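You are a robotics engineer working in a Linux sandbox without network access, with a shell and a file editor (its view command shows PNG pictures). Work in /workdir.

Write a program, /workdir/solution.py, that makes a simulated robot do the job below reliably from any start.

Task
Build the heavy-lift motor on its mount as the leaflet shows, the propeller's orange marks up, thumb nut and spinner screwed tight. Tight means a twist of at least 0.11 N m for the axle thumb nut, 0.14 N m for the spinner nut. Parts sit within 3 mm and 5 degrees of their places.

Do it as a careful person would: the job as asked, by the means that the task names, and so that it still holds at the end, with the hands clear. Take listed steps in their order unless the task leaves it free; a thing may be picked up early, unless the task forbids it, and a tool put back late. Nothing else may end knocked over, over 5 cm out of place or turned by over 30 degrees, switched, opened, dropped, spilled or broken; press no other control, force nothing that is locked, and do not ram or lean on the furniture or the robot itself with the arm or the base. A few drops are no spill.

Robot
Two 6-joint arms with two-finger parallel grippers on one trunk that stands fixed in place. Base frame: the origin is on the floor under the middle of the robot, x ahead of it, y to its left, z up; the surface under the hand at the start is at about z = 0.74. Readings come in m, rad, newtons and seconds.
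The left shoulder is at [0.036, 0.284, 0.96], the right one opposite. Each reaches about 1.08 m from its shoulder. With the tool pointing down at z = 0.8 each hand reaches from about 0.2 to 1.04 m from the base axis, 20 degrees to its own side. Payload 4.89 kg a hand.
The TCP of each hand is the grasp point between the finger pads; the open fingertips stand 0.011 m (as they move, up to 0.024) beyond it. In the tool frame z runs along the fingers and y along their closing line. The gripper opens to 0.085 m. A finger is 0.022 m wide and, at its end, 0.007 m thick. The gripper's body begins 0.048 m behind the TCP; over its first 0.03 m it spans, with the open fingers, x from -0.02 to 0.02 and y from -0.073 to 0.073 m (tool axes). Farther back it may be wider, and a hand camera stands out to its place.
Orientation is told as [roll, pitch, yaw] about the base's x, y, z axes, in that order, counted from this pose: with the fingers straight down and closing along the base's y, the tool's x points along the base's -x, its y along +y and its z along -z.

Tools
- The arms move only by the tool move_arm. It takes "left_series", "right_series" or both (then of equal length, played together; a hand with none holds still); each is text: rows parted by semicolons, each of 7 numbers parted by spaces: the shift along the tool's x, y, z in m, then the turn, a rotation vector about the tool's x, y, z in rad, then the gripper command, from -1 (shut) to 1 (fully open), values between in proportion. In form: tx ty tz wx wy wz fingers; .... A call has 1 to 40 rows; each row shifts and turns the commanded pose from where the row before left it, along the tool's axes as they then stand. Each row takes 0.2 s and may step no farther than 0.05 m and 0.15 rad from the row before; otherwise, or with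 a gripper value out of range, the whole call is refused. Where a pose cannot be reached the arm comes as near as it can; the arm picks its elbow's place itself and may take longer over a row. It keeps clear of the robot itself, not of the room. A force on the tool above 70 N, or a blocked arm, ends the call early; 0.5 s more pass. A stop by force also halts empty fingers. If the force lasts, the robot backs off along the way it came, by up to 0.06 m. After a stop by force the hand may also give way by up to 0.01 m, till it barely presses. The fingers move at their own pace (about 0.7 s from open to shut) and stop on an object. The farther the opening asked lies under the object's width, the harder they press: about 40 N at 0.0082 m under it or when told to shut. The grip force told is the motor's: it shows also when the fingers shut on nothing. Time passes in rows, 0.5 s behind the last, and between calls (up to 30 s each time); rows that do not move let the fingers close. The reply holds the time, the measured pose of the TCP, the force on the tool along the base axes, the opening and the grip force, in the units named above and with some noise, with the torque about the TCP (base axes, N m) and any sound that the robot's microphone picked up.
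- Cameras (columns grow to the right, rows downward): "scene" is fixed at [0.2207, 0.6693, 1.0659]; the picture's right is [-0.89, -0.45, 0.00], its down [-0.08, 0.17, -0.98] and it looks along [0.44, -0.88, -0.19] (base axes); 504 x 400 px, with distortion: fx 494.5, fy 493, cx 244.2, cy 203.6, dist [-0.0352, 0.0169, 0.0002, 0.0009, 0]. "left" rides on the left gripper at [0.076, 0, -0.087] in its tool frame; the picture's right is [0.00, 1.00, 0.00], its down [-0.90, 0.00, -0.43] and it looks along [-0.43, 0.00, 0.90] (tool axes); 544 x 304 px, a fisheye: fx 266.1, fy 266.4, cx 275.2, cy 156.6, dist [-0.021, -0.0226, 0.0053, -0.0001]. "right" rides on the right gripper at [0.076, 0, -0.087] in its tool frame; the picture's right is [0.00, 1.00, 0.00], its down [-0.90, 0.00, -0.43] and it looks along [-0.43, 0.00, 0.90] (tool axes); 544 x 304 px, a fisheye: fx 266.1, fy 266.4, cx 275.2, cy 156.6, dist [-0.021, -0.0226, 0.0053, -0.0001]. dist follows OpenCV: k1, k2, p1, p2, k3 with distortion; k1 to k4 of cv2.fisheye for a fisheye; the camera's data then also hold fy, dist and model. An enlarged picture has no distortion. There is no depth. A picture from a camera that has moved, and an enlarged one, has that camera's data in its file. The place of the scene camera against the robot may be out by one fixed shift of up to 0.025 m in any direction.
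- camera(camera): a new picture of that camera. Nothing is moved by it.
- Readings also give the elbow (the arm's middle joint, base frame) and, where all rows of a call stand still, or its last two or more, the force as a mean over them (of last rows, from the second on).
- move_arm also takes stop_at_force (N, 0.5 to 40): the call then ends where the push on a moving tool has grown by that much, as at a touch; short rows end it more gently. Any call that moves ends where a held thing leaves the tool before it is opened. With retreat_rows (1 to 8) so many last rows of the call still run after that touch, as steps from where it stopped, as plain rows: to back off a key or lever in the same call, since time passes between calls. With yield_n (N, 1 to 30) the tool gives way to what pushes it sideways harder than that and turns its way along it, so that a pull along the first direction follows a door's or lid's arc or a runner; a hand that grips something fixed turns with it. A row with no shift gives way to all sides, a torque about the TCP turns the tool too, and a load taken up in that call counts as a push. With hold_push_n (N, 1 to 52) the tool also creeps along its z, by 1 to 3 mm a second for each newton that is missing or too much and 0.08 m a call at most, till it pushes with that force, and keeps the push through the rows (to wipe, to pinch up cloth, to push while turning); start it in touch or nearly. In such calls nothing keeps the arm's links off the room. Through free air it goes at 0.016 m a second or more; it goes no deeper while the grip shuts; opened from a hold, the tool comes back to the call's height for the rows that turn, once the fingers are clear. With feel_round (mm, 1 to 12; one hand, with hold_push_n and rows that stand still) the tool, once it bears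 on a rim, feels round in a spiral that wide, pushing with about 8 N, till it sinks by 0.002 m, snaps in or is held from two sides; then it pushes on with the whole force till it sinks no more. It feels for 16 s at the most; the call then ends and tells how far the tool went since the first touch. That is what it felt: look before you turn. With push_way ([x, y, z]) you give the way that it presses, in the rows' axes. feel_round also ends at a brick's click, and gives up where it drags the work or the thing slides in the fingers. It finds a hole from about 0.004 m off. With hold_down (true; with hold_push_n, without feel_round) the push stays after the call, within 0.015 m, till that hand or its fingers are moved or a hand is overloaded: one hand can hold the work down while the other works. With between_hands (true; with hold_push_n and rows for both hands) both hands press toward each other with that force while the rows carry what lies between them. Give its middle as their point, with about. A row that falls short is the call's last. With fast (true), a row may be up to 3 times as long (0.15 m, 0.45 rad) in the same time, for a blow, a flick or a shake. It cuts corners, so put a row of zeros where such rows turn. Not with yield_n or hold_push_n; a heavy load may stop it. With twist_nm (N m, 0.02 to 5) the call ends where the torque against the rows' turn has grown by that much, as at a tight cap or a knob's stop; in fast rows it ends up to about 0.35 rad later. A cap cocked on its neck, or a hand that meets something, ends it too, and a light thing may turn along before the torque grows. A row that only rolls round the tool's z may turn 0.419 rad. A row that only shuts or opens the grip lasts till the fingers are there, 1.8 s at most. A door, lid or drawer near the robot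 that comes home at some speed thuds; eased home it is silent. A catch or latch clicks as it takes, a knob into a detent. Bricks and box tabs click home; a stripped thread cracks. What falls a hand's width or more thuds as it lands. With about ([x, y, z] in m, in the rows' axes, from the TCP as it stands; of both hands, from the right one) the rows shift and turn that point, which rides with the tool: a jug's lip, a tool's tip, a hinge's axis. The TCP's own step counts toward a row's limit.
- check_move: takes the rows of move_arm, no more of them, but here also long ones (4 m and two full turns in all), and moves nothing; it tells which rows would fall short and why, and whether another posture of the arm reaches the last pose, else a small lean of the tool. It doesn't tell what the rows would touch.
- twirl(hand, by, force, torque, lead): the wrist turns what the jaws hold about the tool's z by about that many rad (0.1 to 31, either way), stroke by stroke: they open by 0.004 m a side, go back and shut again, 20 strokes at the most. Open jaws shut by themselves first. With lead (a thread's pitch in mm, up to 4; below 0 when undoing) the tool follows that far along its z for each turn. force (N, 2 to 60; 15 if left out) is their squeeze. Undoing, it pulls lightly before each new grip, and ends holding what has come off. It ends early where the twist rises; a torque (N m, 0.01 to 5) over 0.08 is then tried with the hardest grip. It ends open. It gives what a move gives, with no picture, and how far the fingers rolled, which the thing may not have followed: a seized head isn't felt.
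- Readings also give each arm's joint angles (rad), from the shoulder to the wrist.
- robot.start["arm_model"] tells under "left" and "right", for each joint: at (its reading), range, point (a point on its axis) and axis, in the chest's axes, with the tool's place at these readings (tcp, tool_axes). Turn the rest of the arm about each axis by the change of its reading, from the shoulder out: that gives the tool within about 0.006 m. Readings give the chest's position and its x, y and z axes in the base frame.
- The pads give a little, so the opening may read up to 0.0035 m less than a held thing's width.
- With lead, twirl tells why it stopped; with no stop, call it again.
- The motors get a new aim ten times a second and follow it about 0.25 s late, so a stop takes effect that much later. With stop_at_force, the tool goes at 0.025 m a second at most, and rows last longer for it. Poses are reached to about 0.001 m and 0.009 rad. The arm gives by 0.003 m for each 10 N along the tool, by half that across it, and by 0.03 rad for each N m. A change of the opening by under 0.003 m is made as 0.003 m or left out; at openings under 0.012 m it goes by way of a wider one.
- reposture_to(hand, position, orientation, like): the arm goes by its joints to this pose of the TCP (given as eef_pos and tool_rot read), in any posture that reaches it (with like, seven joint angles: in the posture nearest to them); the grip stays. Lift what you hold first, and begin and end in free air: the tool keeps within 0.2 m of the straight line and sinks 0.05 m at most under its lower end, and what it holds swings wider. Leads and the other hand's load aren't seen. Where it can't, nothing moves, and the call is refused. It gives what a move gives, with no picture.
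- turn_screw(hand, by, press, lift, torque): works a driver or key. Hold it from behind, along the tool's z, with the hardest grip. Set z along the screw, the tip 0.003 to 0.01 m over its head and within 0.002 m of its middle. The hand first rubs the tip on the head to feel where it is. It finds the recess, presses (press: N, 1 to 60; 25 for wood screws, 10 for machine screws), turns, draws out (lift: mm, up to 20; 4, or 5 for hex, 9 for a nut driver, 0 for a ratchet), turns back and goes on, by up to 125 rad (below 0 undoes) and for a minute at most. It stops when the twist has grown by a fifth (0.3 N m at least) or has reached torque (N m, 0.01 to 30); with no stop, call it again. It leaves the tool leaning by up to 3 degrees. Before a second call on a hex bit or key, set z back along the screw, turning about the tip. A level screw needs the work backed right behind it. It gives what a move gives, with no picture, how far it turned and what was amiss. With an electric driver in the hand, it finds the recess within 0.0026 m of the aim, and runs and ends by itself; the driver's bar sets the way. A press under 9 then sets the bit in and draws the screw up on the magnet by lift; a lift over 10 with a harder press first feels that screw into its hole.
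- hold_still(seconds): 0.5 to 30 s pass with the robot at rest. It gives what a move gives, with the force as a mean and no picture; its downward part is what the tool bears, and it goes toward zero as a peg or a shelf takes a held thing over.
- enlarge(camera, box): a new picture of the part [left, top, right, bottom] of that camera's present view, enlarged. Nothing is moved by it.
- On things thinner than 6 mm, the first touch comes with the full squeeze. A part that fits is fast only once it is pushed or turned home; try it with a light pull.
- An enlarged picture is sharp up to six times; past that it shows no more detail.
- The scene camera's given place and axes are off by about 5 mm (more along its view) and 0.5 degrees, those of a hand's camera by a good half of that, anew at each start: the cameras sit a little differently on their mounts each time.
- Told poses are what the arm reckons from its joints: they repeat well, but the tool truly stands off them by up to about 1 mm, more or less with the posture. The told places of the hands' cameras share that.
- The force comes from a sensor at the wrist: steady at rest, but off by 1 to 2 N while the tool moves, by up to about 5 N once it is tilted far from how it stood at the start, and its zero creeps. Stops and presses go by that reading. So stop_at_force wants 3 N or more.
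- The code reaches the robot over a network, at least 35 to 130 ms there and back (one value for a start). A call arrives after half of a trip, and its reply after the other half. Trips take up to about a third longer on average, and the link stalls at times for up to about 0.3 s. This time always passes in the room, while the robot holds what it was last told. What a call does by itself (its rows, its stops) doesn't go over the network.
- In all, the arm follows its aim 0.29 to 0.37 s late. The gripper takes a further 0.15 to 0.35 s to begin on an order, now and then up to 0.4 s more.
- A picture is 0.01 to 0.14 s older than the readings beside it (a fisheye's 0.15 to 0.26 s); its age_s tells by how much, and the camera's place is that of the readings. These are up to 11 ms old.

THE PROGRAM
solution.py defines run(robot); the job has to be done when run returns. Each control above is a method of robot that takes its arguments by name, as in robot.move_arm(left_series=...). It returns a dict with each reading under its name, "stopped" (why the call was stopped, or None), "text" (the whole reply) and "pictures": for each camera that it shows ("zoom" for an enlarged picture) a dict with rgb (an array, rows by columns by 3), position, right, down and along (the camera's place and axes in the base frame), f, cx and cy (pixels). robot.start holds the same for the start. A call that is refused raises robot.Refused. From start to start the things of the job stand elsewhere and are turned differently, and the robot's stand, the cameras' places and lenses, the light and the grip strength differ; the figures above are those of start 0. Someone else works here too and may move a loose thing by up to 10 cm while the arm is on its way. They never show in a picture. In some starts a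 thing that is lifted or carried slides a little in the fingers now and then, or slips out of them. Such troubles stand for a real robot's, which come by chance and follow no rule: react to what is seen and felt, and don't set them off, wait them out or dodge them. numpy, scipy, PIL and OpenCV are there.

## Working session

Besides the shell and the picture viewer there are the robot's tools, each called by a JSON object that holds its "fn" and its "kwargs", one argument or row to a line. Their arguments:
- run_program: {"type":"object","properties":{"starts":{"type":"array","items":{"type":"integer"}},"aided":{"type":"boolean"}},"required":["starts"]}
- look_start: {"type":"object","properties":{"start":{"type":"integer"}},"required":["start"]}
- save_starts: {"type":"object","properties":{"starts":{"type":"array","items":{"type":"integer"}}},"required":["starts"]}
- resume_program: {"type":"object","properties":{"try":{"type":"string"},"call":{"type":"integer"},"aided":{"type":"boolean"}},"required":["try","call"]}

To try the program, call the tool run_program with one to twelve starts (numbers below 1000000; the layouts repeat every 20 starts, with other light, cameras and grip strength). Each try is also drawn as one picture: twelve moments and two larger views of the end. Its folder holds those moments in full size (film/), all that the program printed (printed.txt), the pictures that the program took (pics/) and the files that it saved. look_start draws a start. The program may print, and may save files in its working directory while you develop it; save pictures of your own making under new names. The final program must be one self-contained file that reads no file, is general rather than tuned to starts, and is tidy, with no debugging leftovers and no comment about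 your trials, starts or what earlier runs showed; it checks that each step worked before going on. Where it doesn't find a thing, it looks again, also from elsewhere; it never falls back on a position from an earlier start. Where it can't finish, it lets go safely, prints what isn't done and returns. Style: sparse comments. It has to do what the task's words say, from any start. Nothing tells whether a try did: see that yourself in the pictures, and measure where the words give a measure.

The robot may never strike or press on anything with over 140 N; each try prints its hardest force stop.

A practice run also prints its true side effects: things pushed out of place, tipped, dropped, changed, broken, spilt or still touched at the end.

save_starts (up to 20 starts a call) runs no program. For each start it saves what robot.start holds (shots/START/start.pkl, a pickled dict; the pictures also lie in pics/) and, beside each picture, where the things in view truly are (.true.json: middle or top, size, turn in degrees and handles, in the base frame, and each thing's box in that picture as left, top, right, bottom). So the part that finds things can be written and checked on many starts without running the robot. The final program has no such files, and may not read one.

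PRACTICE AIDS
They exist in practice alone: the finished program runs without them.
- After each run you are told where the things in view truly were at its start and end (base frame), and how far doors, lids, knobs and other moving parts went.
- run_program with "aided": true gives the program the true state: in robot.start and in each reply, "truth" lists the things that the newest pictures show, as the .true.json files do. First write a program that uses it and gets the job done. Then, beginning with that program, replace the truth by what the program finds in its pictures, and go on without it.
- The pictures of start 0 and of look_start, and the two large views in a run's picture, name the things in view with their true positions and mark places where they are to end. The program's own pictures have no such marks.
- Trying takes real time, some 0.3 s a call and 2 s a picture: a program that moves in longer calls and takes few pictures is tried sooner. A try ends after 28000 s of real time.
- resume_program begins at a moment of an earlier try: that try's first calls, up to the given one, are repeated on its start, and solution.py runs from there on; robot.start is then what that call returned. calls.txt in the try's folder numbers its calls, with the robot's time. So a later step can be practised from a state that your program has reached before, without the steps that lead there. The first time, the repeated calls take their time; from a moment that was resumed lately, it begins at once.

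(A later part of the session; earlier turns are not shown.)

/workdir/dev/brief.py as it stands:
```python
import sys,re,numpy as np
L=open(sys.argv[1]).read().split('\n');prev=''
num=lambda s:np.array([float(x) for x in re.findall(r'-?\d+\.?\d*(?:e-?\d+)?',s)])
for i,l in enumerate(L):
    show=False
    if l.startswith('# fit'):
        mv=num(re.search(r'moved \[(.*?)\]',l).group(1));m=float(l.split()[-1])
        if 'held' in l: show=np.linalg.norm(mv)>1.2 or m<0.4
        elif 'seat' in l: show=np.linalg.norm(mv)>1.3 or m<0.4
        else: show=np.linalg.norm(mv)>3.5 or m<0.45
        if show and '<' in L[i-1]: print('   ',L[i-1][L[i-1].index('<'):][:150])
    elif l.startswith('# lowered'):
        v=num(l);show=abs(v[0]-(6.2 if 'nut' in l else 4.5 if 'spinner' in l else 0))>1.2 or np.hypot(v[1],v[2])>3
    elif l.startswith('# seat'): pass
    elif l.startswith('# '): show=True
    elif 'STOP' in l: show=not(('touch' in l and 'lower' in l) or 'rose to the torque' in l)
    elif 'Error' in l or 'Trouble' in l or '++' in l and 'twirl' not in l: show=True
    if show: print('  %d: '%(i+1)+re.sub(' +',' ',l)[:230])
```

```bash
cd /workdir; cat src/b_table.py
```

```text
# ---------------------------------------------------------------- the table

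PLATE = np.array([0.09, 0.12])
LEAFLET_WIDTH, LEAFLET_DEPTH, LEAFLET_HEIGHT = 0.42, 0.16, 0.265
BLADE = 0.127


@dataclass(eq=False)
class Find:
    kind: str
    xy: np.ndarray
    weight: float = 1.0
    yaw: float = 0.0


def smooth(a):
    small = cv2.GaussianBlur(cv2.resize(a, None, fx=0.1, fy=0.1, interpolation=cv2.INTER_AREA), (0, 0), 4)
    return cv2.resize(small, a.shape[::-1])


def grow(mask, radius):
    return cv2.distanceTransform((~mask).astype(np.uint8), cv2.DIST_L2, 5) <= radius


def opened(mask, radius):
    return grow(~grow(~mask, radius), radius)


def closed(mask, radius):
    return ~grow(~grow(mask, radius), radius)


def grid(xs, ys):
    return np.stack(np.meshgrid(xs, ys, indexing="ij"), -1).reshape(-1, 2)


def turned(points, yaw):
    return points @ rot(UP * yaw)[:2, :2].T


class Plan:
    """A wide picture laid flat on the table, 1 mm a pixel. `hidden` are solids to leave out."""
    CORNER, SIZE, HEIGHT = np.array([0.26, -0.65]), (820, 1250), 0.006

    def __init__(self, view, hidden):
        self.view, picture = view, view.picture
        xy = self.CORNER + grid(*map(np.arange, self.SIZE)) * MM
        uv = view.project(np.c_[xy, np.full(len(xy), TABLE + self.HEIGHT)]).astype(np.float32).reshape(*self.SIZE, 2)
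        v, u = np.indices(picture["rgb"].shape[:2])
        usable = (np.hypot(u - picture["cx"], v - picture["cy"]) < 0.95 * picture["f"]).astype(np.uint8)
        for points in hidden:
            cv2.fillConvexPoly(usable, cv2.convexHull(view.project(points).round().astype(np.int32)), 0)
        self.seen = cv2.remap(cv2.erode(usable, np.ones((5, 5))), uv, None, cv2.INTER_NEAREST) > 0
        rgb = cv2.remap(np.float32(picture["rgb"] * view.gain), uv, None, cv2.INTER_LINEAR, None, cv2.BORDER_REPLICATE)
        green = self.seen & (colour_cue(rgb, "red") < -0.04)
        table = np.dstack([smooth(rgb[..., i] * green) + 1e-3 * TABLE_COLOUR[i] for i in range(3)])
        self.rgb = rgb * TABLE_COLOUR / table * (smooth(green.astype(np.float32))[..., None] + 1e-3)
        self.red = colour_cue(self.rgb, "red")
        self.light = self.rgb.sum(2) / TABLE_COLOUR.sum()
        self.blue = self.seen & (colour_cue(self.rgb, "blue") > 0.09)
        self.other = self.blue | self.seen & ((self.red > -0.038) | (self.light < 0.35))
        self.bare = self.seen & ~self.other

    @classmethod
    def sample(cls, mask, xy):
        at = np.moveaxis((xy - cls.CORNER) / MM, -1, 0)
        return ndimage.map_coordinates(mask.view(np.uint8), at, order=0).astype(float)

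    def is_bare(self, xy):
        return self.sample(self.bare, xy + grid(*[np.linspace(-0.016, 0.016, 9)] * 2)).mean() > 0.97

    def patches(self, mask, least, most):
        labels, _ = ndimage.label(mask)
        for i, box in enumerate(ndimage.find_objects(labels), 1):
            if least <= (labels[box] == i).sum() <= most:
                box = tuple(slice(max(s.start - 20, 0), s.stop + 20) for s in box)
                yield box, labels[box] == i

    def free_patches(self, mask, least, most):
        """Patches that are seen whole, with the table around them."""
        for box, patch in self.patches(mask, least, most):
            around = grow(patch, 16) & ~grow(patch, 9)
            whole = self.seen[box][grow(patch, 3) & ~patch].mean() > 0.85 and not patch[[0, -1]].any()
            if whole and self.bare[box][around].mean() > 0.4:
                yield box, patch

    def find(self, kind, box, patch, height):
        xy = self.CORNER + (np.argwhere(patch).mean(0) + [box[0].start, box[1].start]) * MM
        eye = self.view.eye
        slope = (xy - eye[:2]) / (eye[2] - TABLE - self.HEIGHT)
        return Find(kind, eye[:2] + slope * (eye[2] - TABLE - height), 1 / (0.1 + slope @ slope) ** 2)

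    @cached_property
    def finds(self):
        filled = ndimage.binary_fill_holes(self.other)
        found = [self.find("mount", *p, 0.012) for p in self.free_patches(opened(filled, 34), 7500, 20000)]

        r, g, b = np.moveaxis(self.rgb, -1, 0)
        yellow = (g - b) / (r + g + b + 30)
        warm = self.seen & ((self.red > 0.025) | ((yellow > 0.15) & (self.red > -0.03)))
        for box, patch in self.free_patches(ndimage.binary_fill_holes(closed(warm, 2)), 150, 3200):
            inner = patch & warm[box]
            if np.median(self.red[box][inner]) > 0.27 and patch.sum() > 600:
                found.append(self.find("spinner", box, patch, 0.017))
            elif np.median((yellow - self.red)[box][inner]) > 0.07:
                found.append(self.find("nut", box, patch, 0.016))
            elif patch.sum() > 1000:
                found.append(self.find("stator", box, patch, 0.012))
            elif np.median(yellow[box][inner]) < 0.06:
                found.append(self.find("bearing", box, patch, 0.008))

        found += [self.find("spacer", *p, 0.006) for p in self.free_patches(self.blue, 100, 800)]

        dark = closed((self.other | self.seen & (self.light < 0.55)) & ~warm, 3)
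        for box, patch in self.free_patches(opened(ndimage.binary_fill_holes(dark), 21), 1700, 4500):
            if warm[box][patch].mean() < 0.1 and np.median(self.light[box][patch]) < 0.8:
                found.append(self.find("bell", box, patch, 0.012))

        white = self.other & (self.light > 0.85) & (self.red < 0.03)
        for box, patch in self.patches(filled & self.bare, 150, 750):
            hub = self.find("propeller", box, patch, 0.004)
            ring = hub.xy + 0.017 * circle(36)[:, :2]
            if self.sample(white, ring).mean() > 0.5:
                blades = grid(np.r_[-0.11:-0.03:0.004, 0.03:0.11:0.004], np.linspace(-0.012, 0.012, 7))
                yaws = np.radians(np.arange(-90, 90))
                at = hub.xy + np.array([turned(blades, yaw) for yaw in yaws])
                share = self.sample(white, at).sum(1) / np.maximum(self.sample(self.seen, at).sum(1), len(blades) / 2)
                hub.yaw = yaws[ndimage.uniform_filter1d(share, 7, mode="wrap").argmax()]
                if share.max() > 0.5 and share.mean() < 0.4:
                    found.append(hub)
        return found

    def plate_yaw(self, axle):
        yaws = np.radians(np.arange(-90, 90))
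        inside = grid(*(np.linspace(-size / 2, size / 2, 30) for size in PLATE))
        cover = np.array([self.sample(self.other, axle + turned(inside, yaw)).mean() for yaw in yaws])
        return yaws[ndimage.gaussian_filter1d(cover, 3, mode="wrap").argmax()]


def find_leaflet(plans):
    """The middle of the leaflet's front edge, and the way in which it leans back."""
    paper = np.any([plan.other for plan in plans], 0) & ~np.any([plan.bare for plan in plans], 0)
    bare = np.any([plan.bare for plan in plans], 0)
    xs, ys = np.arange(0.5, 1.1, 0.003), np.arange(-0.7, 0.7, 0.003)
    best = Find("leaflet", None, 0.0)
    for yaw in np.radians(np.arange(-30, 31)):
        at = turned(grid(xs, ys), yaw).reshape(len(xs), -1, 2)
        edge = np.roll(Plan.sample(paper, at), -4, 0) * np.roll(Plan.sample(bare, at), 4, 0)
        score = ndimage.gaussian_filter(ndimage.uniform_filter(edge, (7, round(LEAFLET_WIDTH / 0.003))), (1, 8))
        if score.max() > best.weight:
            best = Find("leaflet", at.reshape(-1, 2)[score.argmax()], score.max(), yaw)
    return best if best.weight > 0.45 else None


def surface(find, base=0.0):
    """Points on the upper side of a thing."""
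    if find.kind == "leaflet":
        xy = grid(np.arange(0, LEAFLET_DEPTH + 0.05, 0.01), np.linspace(-1, 1, 45) * (LEAFLET_WIDTH / 2 + 0.01))
        points = np.c_[xy, LEAFLET_HEIGHT * np.minimum(xy[:, 0] / LEAFLET_DEPTH + 0.03, 1)]
    elif find.kind == "mount":
        plate = grid(*(np.linspace(-size / 2, size / 2, 21) for size in PLATE))
        points = np.vstack([np.c_[plate, np.full(len(plate), 0.016)], circle(40) * 0.04 + UP * 0.053,
                            circle(20) * 0.011 + UP * 0.069, circle(12) * 0.005 + UP * 0.105])
    else:
        points = np.vstack([circle(24) * r + UP * z for r, z in SHAPES[find.kind].section * MM])
    if find.kind == "propeller":
        blades = grid(np.linspace(-BLADE, BLADE, 44), np.linspace(-0.014, 0.014, 5))
        points = np.vstack([points, np.c_[blades, np.full(len(blades), 0.011)]])
    return np.c_[find.xy + turned(points[:, :2], find.yaw), TABLE + base + points[:, 2]]


class Table:
    """What is known to stand on the table."""

    def __init__(self):
        self.mount, self.leaflet, self.loose, self.built = None, None, [], []

    def note(self, plans):
        self.loose = [find for find in self.loose if not any(plan.is_bare(find.xy) for plan in plans)]
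        for find in self.loose:
            find.weight = min(find.weight, 10)
        for new in sorted((find for plan in plans for find in plan.finds), key=lambda find: -find.weight):
            if new.kind == "mount" or self.on_plate(new.xy):
                continue
            old = [find for find in self.loose if find.kind == new.kind
                   and np.linalg.norm(find.xy - new.xy) < 0.018 + SHAPES[new.kind].radius]
            if not old:
                self.loose.append(new)
            elif new.weight > old[0].weight:
                old[0].xy, old[0].yaw, old[0].weight = new.xy, new.yaw, new.weight

    def on_plate(self, xy):
        return (abs(turned(xy - self.mount.xy, -self.mount.yaw)) < PLATE / 2).all()

    def best(self, kind):
        return max((find for find in self.loose if find.kind == kind), key=lambda find: find.weight, default=None)

    def forget(self, find):
        self.loose = [other for other in self.loose if other is not find]

    def stack(self):
        return [surface(find, seat) for find, seat in self.built]

    def obstacles(self, but=None):
        things = [find for find in (self.mount, self.leaflet, *self.loose) if find and find is not but]
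        return np.vstack([np.empty((0, 3)), *map(surface, things), *self.stack()])
```

```bash
cd /workdir; cat src/c_hand.py; cat src/z_dbg.py
```

```text
# ---------------------------------------------------------------- hands

FULL_GAP = 0.085
SHUT = 0.0


class Trouble(Exception):
    """A step went wrong."""


def tool_axes(angles):
    return Rotation.from_euler("xyz", angles).as_matrix() @ np.diag([-1.0, 1.0, -1.0])


def tool_angles(axes):
    return Rotation.from_matrix(axes @ np.diag([-1.0, 1.0, -1.0])).as_euler("xyz")


def fingertip(gap):
    """How far the fingertips stand beyond the TCP at this opening."""
    return np.interp(gap / MM, [17, 23, 30, 38.5, 47, 57, 68, 85], [24, 23.9, 23.2, 22.5, 21.3, 19.5, 16.7, 10.6]) * MM


def hand_boxes(gap):
    """The hand as boxes in its own axes: from and to in x and in y, and how far down each reaches."""
    tip, side = fingertip(gap), gap / 2
    return np.array([(-0.011, 0.011, side, side + 0.0135, tip),
                     (-0.011, 0.011, -side - 0.0135, -side, tip),
                     (-0.015, 0.015, -side - 0.034, side + 0.034, tip - 0.038),
                     (-0.02, 0.02, -0.075, 0.075, -0.046),
                     (-0.056, 0.038, -0.038, 0.038, -0.082),
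                     (0, 0.1, -0.017, 0.017, -0.084)])


def box_distances(points, boxes, xy, yaw):
    """How far each point lies beside each box of a hand that points down."""
    x, y = ((points[:, :2] - xy) @ tool_axes([0, 0, yaw])[:2, :2]).T[..., None]
    return np.hypot(x - x.clip(boxes[:, 0], boxes[:, 1]), y - y.clip(boxes[:, 2], boxes[:, 3]))


class Hand:
    def __init__(self, robot, side):
        self.robot, self.side, self.sign = robot, side, 1 if side == "left" else -1
        self.base = np.array(robot.start["arm_model"][side]["point"][0][:2])
        self.fix, self.gain, self.lens, self.axle, self.load = np.zeros(6), np.ones(3), None, None, None
        self.read(robot.start)
        self.take_aim()
        self.asked_gap = self.gap

    def read(self, reply):
        self.position, self.angles, self.force, self.torque, joints = (
            np.array(reply[f"{self.side}_{key}"], float)
            for key in ("eef_pos", "tool_rot", "force", "torque", "joint angles"))
        self.force = np.array(reply.get(f"{self.side}_mean force", self.force), float)
        self.gap, self.stopped = reply[f"{self.side}_finger_gap"], reply["stopped"]
        wrist = self.sign * (joints[6] - joints[0])
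        self.angles[2] = wrist + wrap(self.angles[2] - wrist)
        self.axes = tool_axes(self.angles)

    def take_aim(self):
        self.aim, self.aim_angles = self.position.copy(), self.angles.copy()

    def send(self, rows, **options):
        """Plays rows of shift and turn; tells whether they ran to their end."""
        grip = np.clip(2 * self.asked_gap / FULL_GAP - 1, -1, 1)
        for i in range(0, len(rows), 40):
            text = "; ".join(" ".join(f"{v:.6f}" for v in (*row, grip)) for row in rows[i:i + 40])
            self.read(self.robot.move_arm(**{f"{self.side}_series": text}, **options))
            if self.stopped:
                break
        if not self.stopped and np.linalg.norm(self.position - self.aim) > 0.015:
            self.stopped = "it fell short"
        if self.stopped and abs(self.angles - self.aim_angles).max() > 0.015:
            self.aim_angles = self.angles.copy()
        self.aim = self.position.copy()
        self.aim_angles = self.aim_angles + 0.25 * (self.angles - self.aim_angles)
        return not self.stopped

    def rows_to(self, point, angles, step):
        shift, turn = np.asarray(point, float) - self.aim, np.asarray(angles, float) - self.aim_angles
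        count = int(np.ceil(max(np.linalg.norm(shift) / step, abs(turn).sum() / 0.14) - 1e-6))
        axes = [tool_axes(self.aim_angles + turn * k / max(count, 1)) for k in range(count + 1)]
        self.aim, self.aim_angles = self.aim + shift, self.aim_angles + turn
        return [[*(shift / count) @ a, *Rotation.from_matrix(a.T @ b).as_rotvec()] for a, b in zip(axes, axes[1:])]

    def move(self, point=None, angles=None, via=(), gap=None, step=0.035, rest=1, **options):
        """Goes to a pose in straight lines, by way of the poses in `via`."""
        if gap is not None:
            self.asked_gap = gap
        goal = (self.aim if point is None else point, self.aim_angles if angles is None else angles)
        rows = [row for pose in (*via, goal) for row in self.rows_to(*pose, step)]
        return self.send(rows + [[0] * 6] * rest, **options)

    def go(self, *pose, **options):
        if not self.move(*pose, **options):
            raise Trouble(f"the {self.side} hand was stopped: {self.stopped}")

    def settle(self, point, **options):
        """Goes to a point and takes out what the arm is left off by sideways."""
        self.go(point, **options)
        for _ in range(4):
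            off = (point - self.position) * (1, 1, 0)
            if np.linalg.norm(off) < 0.6 * MM:
                break
            self.go(self.aim + 0.75 * off)

    def ceiling(self, xy):
        """The greatest height at which the hand, pointing down, reaches this place."""
        return 0.718 + np.sqrt(max(0.805 ** 2 - (np.linalg.norm(xy - self.base) - 0.1) ** 2, 0))

    def set_gap(self, gap):
        self.go(gap=gap, rest=3)

    def rise(self, height):
        if self.aim[2] < height - MM:
            self.go(np.r_[self.aim[:2], height], step=0.02, rest=0)

    def solids(self):
        """The fingers and their links, each as points."""
        edges = [(box, grid(box[:2], np.linspace(*box[2:4], 9))) for box in hand_boxes(self.gap)[:4]]
        return [self.position + np.array([(*xy, box[4] - back) for xy in edge for back in (0, 0.04)]) @ self.axes.T
                for box, edge in edges]

    def look(self):
        picture = self.robot.camera(camera=self.side)["pictures"][self.side]
        self.lens, self.gain = (picture, self.position, self.axes), table_gain(picture)
        return View(picture, self.fix, self.gain)

    def zoom(self, point, radius):
        """An enlarged picture of what lies within `radius` of a point."""
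        picture, position, axes = self.lens
        turn = self.axes @ axes.T
        moved = {key: turn @ picture[key] for key in ("right", "down", "along")}
        view = View({**picture, **moved, "position": self.position + turn @ (picture["position"] - position)}, self.fix)
        u, v = view.project(point)[0]
        half = max(picture["f"] * radius / np.linalg.norm(point - view.eye), 40)
        rows, columns = picture["rgb"].shape[:2]
        u, v = np.clip(u, 20, columns - 20), np.clip(v, 20, rows - 20)
        box = [int(max(u - half, 0)), int(max(v - half, 0)), int(min(u + half, columns)), int(min(v + half, rows))]
        return View(self.robot.enlarge(camera=self.side, box=box)["pictures"]["zoom"], self.fix, self.gain)


import pickle, sys, time, traceback
np.set_printoptions(precision=4, suppress=True, linewidth=250)
_log = open("log.txt", "w", buffering=1)
_fits, _state = [], {"truth": None, "n": 0, "t": 0}
_run, _fit = run, fit


def note(*words):
    print("#", *[str(w)[:100] for w in words], file=_log)


def _who():
    names = [f.name for f in traceback.extract_stack()[:-2] if f.name not in ("run", "do_all", "send", "move", "go", "call", "<module>", "_run_code", "build")]
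    return ">".join(names[-2:])


class Spy:
    def __init__(self, robot):
        self.robot, self.start, self.Refused = robot, robot.start, robot.Refused
        self.seen = {}

    def __getattr__(self, name):
        def call(**k):
            r = getattr(self.robot, name)(**k)
            _state["n"] += 1
            side = k.get("hand") or k.get("camera") or ("left" if "left_series" in k else "right")
            line = f"{_state['n']} {name[:5]} {side[0]} {_who()}"
            if name not in ("camera", "enlarge", "check_move"):
                g = lambda key: r[f"{side}_{key}"]
                line += f" t{r['time']} {g('eef_pos')} {g('tool_rot')} F{g('force')} T{g('torque')[2]} gap {g('finger_gap')} {g('grip_force')}"
                if r["stopped"]:
                    line += " STOP " + r["stopped"].replace("the force on the tool changed by as much as was asked; the commanded pose now lies on the row's line, as far along as the tool got", "touch")
                extra = [l for l in r["text"].split("\n") if not l.startswith(("time", "left", "right", "chest", "stopped"))]
                if extra:
                    line += " ++ " + " | ".join(extra)
            elif r.get("truth"):
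                _state["truth"] = r["truth"]
                for t in r["truth"]:
                    key = (t["name"], tuple(t["centre"]), t["tilt"])
                    if key not in self.seen and t["name"] != "leaflet":
                        self.seen[key] = 1
                        line += f" <{t['name'].split()[-1]} {t['centre']} z{t['foot_top_z']} y{t['yaw']} tilt {t['tilt']}>"
            print(line.replace(", ", ","), file=_log)
            return r
        return call


def fit(view, shape, pose, freedom, reach=0):
    out = _fit(view, shape, pose, freedom, reach)
    kind = [k for k in SHAPES if SHAPES[k] is shape][0]
    who = _who()
    if kind != "mount":
        note("fit", kind, who.split(">")[-1], "moved", ((out.foot - pose.foot) / MM).round(1), "at", out.foot, "tilt %.1f match %.2f" % (np.degrees(out.tilt), out.match))
        u = np.c_[view.picture["right"], view.picture["down"], view.picture["along"]]
        hand = sys._getframe(1).f_locals.get("hand")
        _fits.append(dict(n=_state["n"], who=who, kind=kind, picture=view.picture, eye=view.eye, axes=view.axes, gain=view.gain, truth=_state["truth"],
                          start=(pose.foot, pose.axes), out=(out.foot, out.axes, out.match), freedom=freedom, reach=reach,
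                          hand=hand and (hand.position, hand.axes, hand.gap, hand.axle)))
    return out


def run(robot):
    t = time.time()
    try:
        _run(Spy(robot))
    except Exception:
        traceback.print_exc(file=_log)
        print([l.strip()[-90:] for l in traceback.format_exc().split('\n') if 'solution' in l][-2:], traceback.format_exc().split('\n')[-2])
    finally:
        pickle.dump(_fits, open("fits.pkl", "wb"))
        note("real time", time.time() - t)
```

```bash
cd /workdir; cat src/d_job.py
```

```text
# ---------------------------------------------------------------- the job

@dataclass
class Step:
    name: str
    kind: str
    width: float  # where the fingers hold it
    grip: float  # of the fingertips over its foot
    seat: float  # of its foot over the table, when it is home
    lead: float = 0.0  # mm a turn
    twist: float = 0.0  # N m that count as tight

    @property
    def shape(self):
        return SHAPES[self.kind]


STEPS = [
    Step("stator", "stator", 0.048, 0.002, 0.053),
    Step("lower bearing", "bearing", 0.026, 0.001, 0.068),
    Step("spacer", "spacer", 0.017, 0.001, 0.076),
    Step("upper bearing", "bearing", 0.026, 0.001, 0.086),
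    Step("rotor bell", "bell", 0.034, 0.024, 0.0535),
    Step("thumb nut", "nut", 0.023, 0.016, 0.098, 1.25, 0.11),
    Step("propeller", "propeller", 0.040, 0.001, 0.097),
    Step("spinner", "spinner", 0.035, 0.006, 0.105, 1.5, 0.14),
]
AXLE_TOP = 0.105
HIGH = 1.06
SURVEY = [((0.40, 0.14), (0.40, -0.24)), ((0.56, 0.30), (0.56, -0.40)), ((0.72, 0.14), (0.72, -0.22))]
WIDER_SURVEY = [((0.32, 0.36), (0.32, -0.42)), ((0.56, 0.10), (0.56, -0.22)), ((0.78, 0.36), (0.78, -0.44))]


@dataclass
class Load:
    """A part in the fingers, with its pose in the axes of the hand's camera."""
    step: Step
    pose: Pose

    def seen_in(self, view):
        return Pose(view.eye + view.axes @ self.pose.foot, view.axes @ self.pose.axes)

    @staticmethod
    def of(step, view, pose):
        return Load(step, Pose((pose.foot - view.eye) @ view.axes, view.axes.T @ pose.axes))


def down(yaw):
    return np.array([0.0, 0.0, yaw])


class Job:
    def __init__(self, robot):
        self.robot, self.table = robot, Table()
        self.hands = [Hand(robot, "left"), Hand(robot, "right")]
        self.blade_yaw = None

    # Getting about

    def other(self, hand):
        return self.hands[hand is self.hands[0]]

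    def nearest(self, xy):
        return min(self.hands, key=lambda hand: np.linalg.norm(xy - hand.base))

    def lowest(self, points, boxes, xy, yaw):
        """The height under which the hand would come near something here."""
        near = box_distances(points, boxes, xy, yaw) < 0.012
        return np.max(points[:, 2:] + boxes[:, 4], where=near, initial=TABLE + boxes[:, 4].max()) + 0.022

    def travel(self, hand, goal, yaw, gap=None):
        """Takes the hand to a pose, over or round what stands in the way."""
        points, boxes = self.table.obstacles(), hand_boxes(max(hand.gap, gap or 0))
        if hand.load:
            step = hand.load.step
            long = BLADE if step.kind == "propeller" else step.shape.radius
            boxes = np.vstack([boxes, (-long, long, -step.shape.radius, step.shape.radius, fingertip(hand.gap) + step.grip)])
        start, end = np.r_[hand.aim, hand.aim_angles[2]], np.r_[goal, yaw]
        back = min(start[0], end[0], self.table.mount.xy[0] if self.table.mount else 1)
        ways = []
        for knots in ([start, end], [start, np.r_[back, start[1:]], np.r_[back, end[1:]], end]):
            way = np.vstack([start, *(np.linspace(a, b, int(max(np.hypot(*(b - a)[:2]) / 0.025, abs(b - a)[3] / 0.13)) + 2)[1:]
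                                      for a, b in zip(knots, knots[1:]))])
            floor = np.array([self.lowest(points, boxes, p[:2], p[3]) for p in way])
            ceiling = np.array([hand.ceiling(p[:2]) for p in way])
            way[:, 2] = np.maximum(way[:, 2], floor.max()).clip(max=ceiling)
            ways.append((np.max(floor - ceiling).clip(min=0) * 100 + way[:, 2].mean() + 0.01 * len(knots), way))
        way = min(ways, key=lambda way: way[0])[1]
        hand.go(way[0, :3], step=0.02, rest=0)
        hand.go(goal, down(yaw), via=[(p[:3], down(p[3])) for p in way], gap=gap)

    def park(self, hand):
        place = np.array([0.42, 0.55 * hand.sign, HIGH])
        if np.linalg.norm(hand.aim - place) > 0.02:
            self.travel(hand, place, 0.0)

    def call_up(self, hand):
        self.park(self.other(hand))
        return hand

    # Looking

    def plan(self, hand):
        stack = [np.vstack([solid, solid * (1, 1, 0) + UP * TABLE]) for solid in self.table.stack()]
        return Plan(hand.look(), hand.solids() + stack)

    def survey(self, places):
        plans = []
        for hand in self.hands:
            self.travel(hand, np.r_[hand.aim[:2].clip(max=(0.6, 1)), HIGH], 0.0, FULL_GAP)
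        for pair in places:
            for hand, xy in sorted(zip(self.hands, pair), key=lambda item: item[0].sign * (item[0].aim[1] - item[1][1])):
                hand.go(np.r_[xy, HIGH], down(0))
                plans.append(self.plan(hand))
        if not self.table.mount:
            mounts = [find for plan in plans for find in plan.finds if find.kind == "mount"]
            self.table.mount = max(mounts, key=lambda find: find.weight, default=None)
        self.table.leaflet = find_leaflet(plans) or self.table.leaflet
        if self.table.mount:
            self.table.note(plans)

    def search(self, wanted, name):
        for places in (SURVEY, WIDER_SURVEY):
            if not wanted():
                self.survey(places)
        if not wanted():
            raise Trouble(f"the {name} was not found")
        return wanted()

    def calibrate(self, hand):
        mount = self.table.mount
        for yaws in ((0.0, 1.4, -1.4), (0.3, -1.1, 1.7)):
            pictures = []
            self.travel(hand, np.r_[mount.xy, min(0.97, hand.ceiling(mount.xy))], yaws[0], FULL_GAP)
            hand.look()
            for height, turns in ((hand.aim[2], yaws), (0.89, yaws[::-1])):
                for yaw in turns:
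                    hand.go(np.r_[mount.xy, height], down(yaw), rest=2)
                    pictures.append(hand.zoom(np.r_[mount.xy, TABLE + 0.051], 0.05).picture)
            result = calibrate(pictures, mount.xy)
            if result:
                hand.fix, hand.axle = result
                mount.xy = hand.axle
                return
        raise Trouble("the mount could not be measured")

    def look_over(self, hand, xy):
        place = np.array(xy)
        while hand.ceiling(place) < 0.97:
            place += 0.01 * unit(hand.base - place)
        points, boxes = self.table.obstacles(), hand_boxes(FULL_GAP)
        while self.lowest(points, boxes, place, 0.0) > 0.97:
            place[0] -= 0.01
        self.travel(hand, np.r_[place, 0.97], 0.0, FULL_GAP)
        plan = self.plan(hand)
        self.table.note([plan])
        return plan

    # Taking a part

    def room(self, points, step, xy, yaw):
        """How near the hand comes to other things when it takes a part."""
        boxes = hand_boxes(step.width + 0.014)
        height = TABLE + step.grip + fingertip(step.width)
        low = points[:, 2:] > height - boxes[:, 4] - 0.004
        return np.where(low, box_distances(points, boxes, xy, yaw), 1).min()

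    def grasp_yaws(self, step, find):
        """Ways to turn the hand for a part, the best first."""
        points = self.table.obstacles(but=find)
        yaws = wrap(find.yaw + np.array([0, np.pi])) if step.kind == "propeller" else np.radians(np.arange(-130, 131, 10))
        return sorted(yaws, key=lambda yaw: 0.002 * abs(yaw) - min(self.room(points, step, find.xy, yaw), 0.018))

    def grasp(self, hand, step, find, yaw):
        shape, height = step.shape, TABLE + step.grip + fingertip(step.width)
        above = TABLE + shape.height + 0.045
        self.travel(hand, np.r_[find.xy, above], yaw, step.width + 0.014)
        view = hand.zoom(np.r_[find.xy, TABLE + shape.height / 2], shape.radius + 0.022)
        pose = fit(view, shape, Pose(np.r_[find.xy, TABLE]), shifts(10, 10, 0.05), reach=10)
        if pose.match < 0.45:
            return False
        find.xy = pose.foot[:2]
        hand.go(np.r_[find.xy, above], rest=0)
        if not hand.move(np.r_[find.xy, height], step=0.005, stop_at_force=6) and hand.position[2] > height + 2 * MM:
            return False
        hand.set_gap(SHUT)
        view = hand.zoom(pose.place(UP * shape.height / 2), shape.radius + 0.012)
        pose = fit(view, shape, pose, shifts(3, 3, 0.05), reach=4)
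        if abs(hand.gap - step.width) > 0.0035 or pose.match < 0.3 or np.linalg.norm(pose.foot[:2] - hand.position[:2]) > 0.003:
            hand.set_gap(step.width + 0.014)
            return False
        hand.load = Load.of(step, view, pose)
        self.table.forget(find)
        return True

    def fetch(self, step):
        tried = []
        for _ in range(8):
            find = self.search(lambda: self.table.best(step.kind), step.name)
            hand = self.call_up(self.nearest(find.xy))
            self.look_over(hand, find.xy)
            if find not in self.table.loose:
                continue
            yaws = self.grasp_yaws(step, find)
            fresh = [yaw for yaw in yaws if all(abs(yaw - old) > 0.5 for was, old in tried if was is find)]
            tried.append((find, (fresh or yaws)[0]))
            if self.grasp(hand, step, *tried[-1]):
                return hand
            if sum(was is find for was, _ in tried) >= 3:
                self.table.forget(find)
        raise Trouble(f"the {step.name} could not be taken up")

    # Putting it on

    def top(self):
        return max([AXLE_TOP] + [seat + SHAPES[find.kind].height for find, seat in self.table.built])

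    def held_pose(self, hand):
        step = hand.load.step
        view = hand.zoom(hand.position + hand.axes[:, 2] * (fingertip(hand.gap) + step.grip - step.shape.height / 2),
                         step.shape.radius + 0.016)
        x, y, z = hand.axes.T
        freedom = [np.r_[x * 2 * MM, 0, 0, 0], np.r_[y * 0.3 * MM, 0, 0, 0], np.r_[z * 0.5 * MM, 0, 0, 0]] + turn_about(y, 0.02)
        fit(view, step.shape, hand.load.seen_in(view), freedom, reach=6)
        return hand.load.seen_in(view)

    def lower(self, hand, step):
        yaw = 0.0
        if step.kind == "propeller":
            yaw = self.blade_yaw = wrap(self.table.mount.yaw + np.pi / 2 - hand.aim_angles[2], np.pi) + hand.aim_angles[2]
        hang = fingertip(hand.gap) + step.grip
        self.travel(hand, np.r_[hand.axle, TABLE + self.top() + 0.022 + hang], yaw)
        offset = hand.position - self.held_pose(hand).foot
        hand.settle(np.r_[hand.axle, TABLE + self.top() + 0.004] + offset, step=0.01)
        hand.move(np.r_[hand.aim[:2], TABLE + step.seat - 0.004 + offset[2]], step=0.002, stop_at_force=4 if step.lead else 6)
        height = hand.position[2] - offset[2] - TABLE
        note("lowered", step.name, round((height - step.seat) / MM, 1), hand.force)

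    def screw(self, hand, step):
        for _ in range(4):
            hand.read(self.robot.twirl(hand=hand.side, by=31, force=15, torque=1.5 * step.twist, lead=step.lead))
            hand.take_aim()
            hand.asked_gap = hand.gap
            if hand.stopped:
                return
        raise Trouble(f"the {step.name} does not get tight")

    def hold_bell(self, hand):
        angles = np.array([0, -1.1, wrap(self.blade_yaw - np.pi / 2, np.pi)])
        way = tool_axes(angles)[:, 2]
        grip = np.r_[hand.axle, TABLE + 0.065] - 0.008 * way
        via = [(np.r_[hand.axle - 0.2 * heading(angles[2])[:2] + (0, 0.2 * hand.sign), 1.0], angles * (1, 0.5, 1)),
               (grip - 0.09 * way + 0.06 * UP, angles)]
        hand.go(grip - 0.07 * way, angles, via=via, gap=FULL_GAP)
        hand.go(grip, step=0.005, stop_at_force=8)
        hand.set_gap(SHUT)
        return [(grip - 0.07 * way, angles), *via[::-1]]

    def check_seat(self, hand, step):
        self.travel(hand, np.r_[hand.axle, TABLE + self.top() + 0.045], 0.0, step.width + 0.03)
        seat = Pose(np.r_[hand.axle, TABLE + step.seat])
        view = hand.zoom(seat.place(UP * step.shape.height / 2), step.shape.radius + 0.025)
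        pose = fit(view, step.shape, seat, shifts(0.2, 0.2, 3))
        note("seat", step.name, (pose.foot - seat.foot) / MM, pose.match)

    def build(self, step):
        hand = self.fetch(step)
        self.lower(hand, step)
        if step.kind == "spinner":
            way_out = self.hold_bell(self.other(hand))
            self.screw(hand, step)
            self.other(hand).set_gap(FULL_GAP)
            self.other(hand).go(*way_out[-1], via=way_out[:-1])
        elif step.lead:
            self.screw(hand, step)
        hand.set_gap(step.width + 0.012)
        hand.load = None
        self.table.built.append((Find(step.kind, hand.axle, yaw=self.blade_yaw or 0.0), step.seat))
        hand.rise(TABLE + self.top() + 0.045)
        self.check_seat(hand, step)

    def do_all(self):
        mount = self.search(lambda: self.table.mount, "mount")
        for hand in self.hands:
            self.calibrate(self.call_up(hand))
        mount.yaw = self.look_over(hand, mount.xy + (0.03, 0)).plate_yaw(mount.xy)
        for step in STEPS:
            for _ in range(3):
                try:
                    self.build(step)
                    break
                except Trouble as trouble:
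                    note("TROUBLE", trouble)
                    for hand in self.hands:
                        if hand.load:
                            hand.load = None
                            hand.look()
                            hand.set_gap(FULL_GAP)
                            self.look_over(hand, hand.position[:2])
            else:
                return
        for hand in self.hands:
            self.park(hand)


def note(*words):
    pass


def run(robot):
    Job(robot).do_all()
```

```bash
cd /workdir; ls runs | tr '\n' ' '; ls runs/016_start25 runs/016_start25/film; ls dev; cat dev/brief.sh; cat dev/fv.py; sed -n 1,60p dev/t_fit.py; nproc; free -g
```

```text
002_start1 003_start1 004_start1 005_start1 006_start1 007_start1 008_start1 009_start1 011_start0 011_start1 011_start2 011_start3 011_start4 011_start5 011_start6 011_start7 011_start8 011_start9 012_start10 012_start11 012_start12 012_start13 012_start14 012_start15 012_start16 012_start17 012_start18 012_start19 013_start20 014_start20 015_start20 015_start21 015_start22 016_start23 016_start24 016_start25 016_start26 016_start27 016_start28 016_start29 016_start30 016_start31 016_start32 runs/016_start25:
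calls.txt
film
film.png
fits.pkl
log.txt
pics
printed.txt
solution.py

runs/016_start25/film:
00_0s.png
01_24s.png
02_45s.png
03_78s.png
04_101s.png
05_131s.png
06_159s.png
07_205s.png
08_258s.png
09_323s.png
10_381s.png
11_454s.png
base.py
brief.py
brief.sh
cal0.py
cal1.npy
col.py
fix1.npy
fv.py
geo1.py
geo2.py
geo3.py
hand_v.py
kin.py
log.txt
m_left.png
m_right.png
m_scene.png
mont.py
mounts.pkl
t_dark.py
t_fit.py
t_plan.py
t_reach.py
v.png
v2.png
vis0.py
#!/bin/bash
# anomalies only
for d in /workdir/runs/$1_start*; do echo "== $(basename $d)"; python3 /workdir/dev/brief.py $d/log.txt; done
from t_fit import *
import glob
def view_of(f):
    v=View(f['picture'],np.zeros(6),f['gain']);v.eye,v.axes=f['eye'],f['axes'];return v
def fits(pat):
    for d in sorted(glob.glob('../runs/'+pat)):
        for f in load(d+'/fits.pkl'):
            f['run']=d.split('/')[-1];yield f
def sheet(I,cols=5,name='v.png'):
    while len(I)%cols: I.append(I[0]*0)
    cv2.imwrite(name,np.vstack([np.hstack(I[i:i+cols]) for i in range(0,len(I),cols)]))
if __name__=='__main__':
    I=[]
    for run,kind,who,k in [('016_start25','bell','grasp',2),('016_start25','bell','grasp',3),('016_start31','propeller','grasp',0),('016_start31','propeller','held',0),('016_start30','propeller','check',0),
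       ('016_start24','propeller','check',0),('016_start30','bell','held',0),('016_start32','bell','held',0),('016_start28','nut','held',0),('016_start31','spinner','grasp',1),('016_start31','spinner','held',0),('016_start31','spinner','check',0)]:
        f=[f for f in fits(run) if f['kind']==kind and who in f['who']][k]
        I.append(draw(view_of(f),SHAPES[kind],Pose(*f['out']),330))
    sheet(I,4)
import sys;sys.path.insert(0,'..')
from solution import *
import pickle,time
np.set_printoptions(precision=2,suppress=True,linewidth=200)
def load(p): return pickle.load(open(p,'rb'))
def draw(view,shape,pose,size=400):
    im=cv2.convertScaleAbs(view.picture['rgb'][...,::-1],alpha=1.3)
    for cue,p,uv,n in expected_edges(view,shape,pose):
        for u,v in uv: cv2.circle(im,(int(u*8),int(v*8)),10,(255,0,255),-1,cv2.LINE_AA,3)
    cv2.putText(im,'%.2f'%pose.match,(5,30),0,1,(0,255,255),2)
    return cv2.resize(im,(size,size),interpolation=cv2.INTER_AREA)
if __name__=='__main__':
    P=[load('../runs/006_start1/cal%d.pkl'%i) for i in range(13)]
    for idx in [range(10),[0,2,4,5,7,9],[1,2,3,6,7,8]]:
        t=time.time();fix,M=calibrate([P[i] for i in idx],np.array([0.621,-0.134]));print(fix*1000,M*1000,time.time()-t)
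    fix,M=calibrate(P[:10],np.array([0.621,-0.134]));np.save('fix1.npy',fix)
    I=[]
    for i,k,c in [(0,'stator',(0.759,-0.188)),(3,'bearing',(0.532,-0.24)),(2,'spacer',(0.571,0.07)),(4,'bell',(0.748,0.016)),(5,'propeller',(0.816,-0.363)),(6,'nut',(0.544,0.194)),(7,'spinner',(0.569,-0.037))]:
        for w in('top','side'):
            v=View(load('../runs/005_start1/part%d_%s.pkl'%(i,w)),fix);t=time.time()
            p=fit(v,SHAPES[k],Pose(np.r_[c,TABLE]+[0.005,-0.004,0]),shifts(20,20,3),reach=10)
            print(k,w,(p.foot-np.r_[c,TABLE])*1000,'%.2f'%p.match,'%.2fs'%(time.time()-t));I.append(draw(v,SHAPES[k],p,360))
    I.append(I[0]*0)
    cv2.imwrite('v.png',np.vstack([np.hstack(I[i*5:i*5+5]) for i in range(3)]))
2
               total        used        free      shared  buff/cache   available
Mem:               3           0           3           0           0           3
Swap:              0           0           0
```

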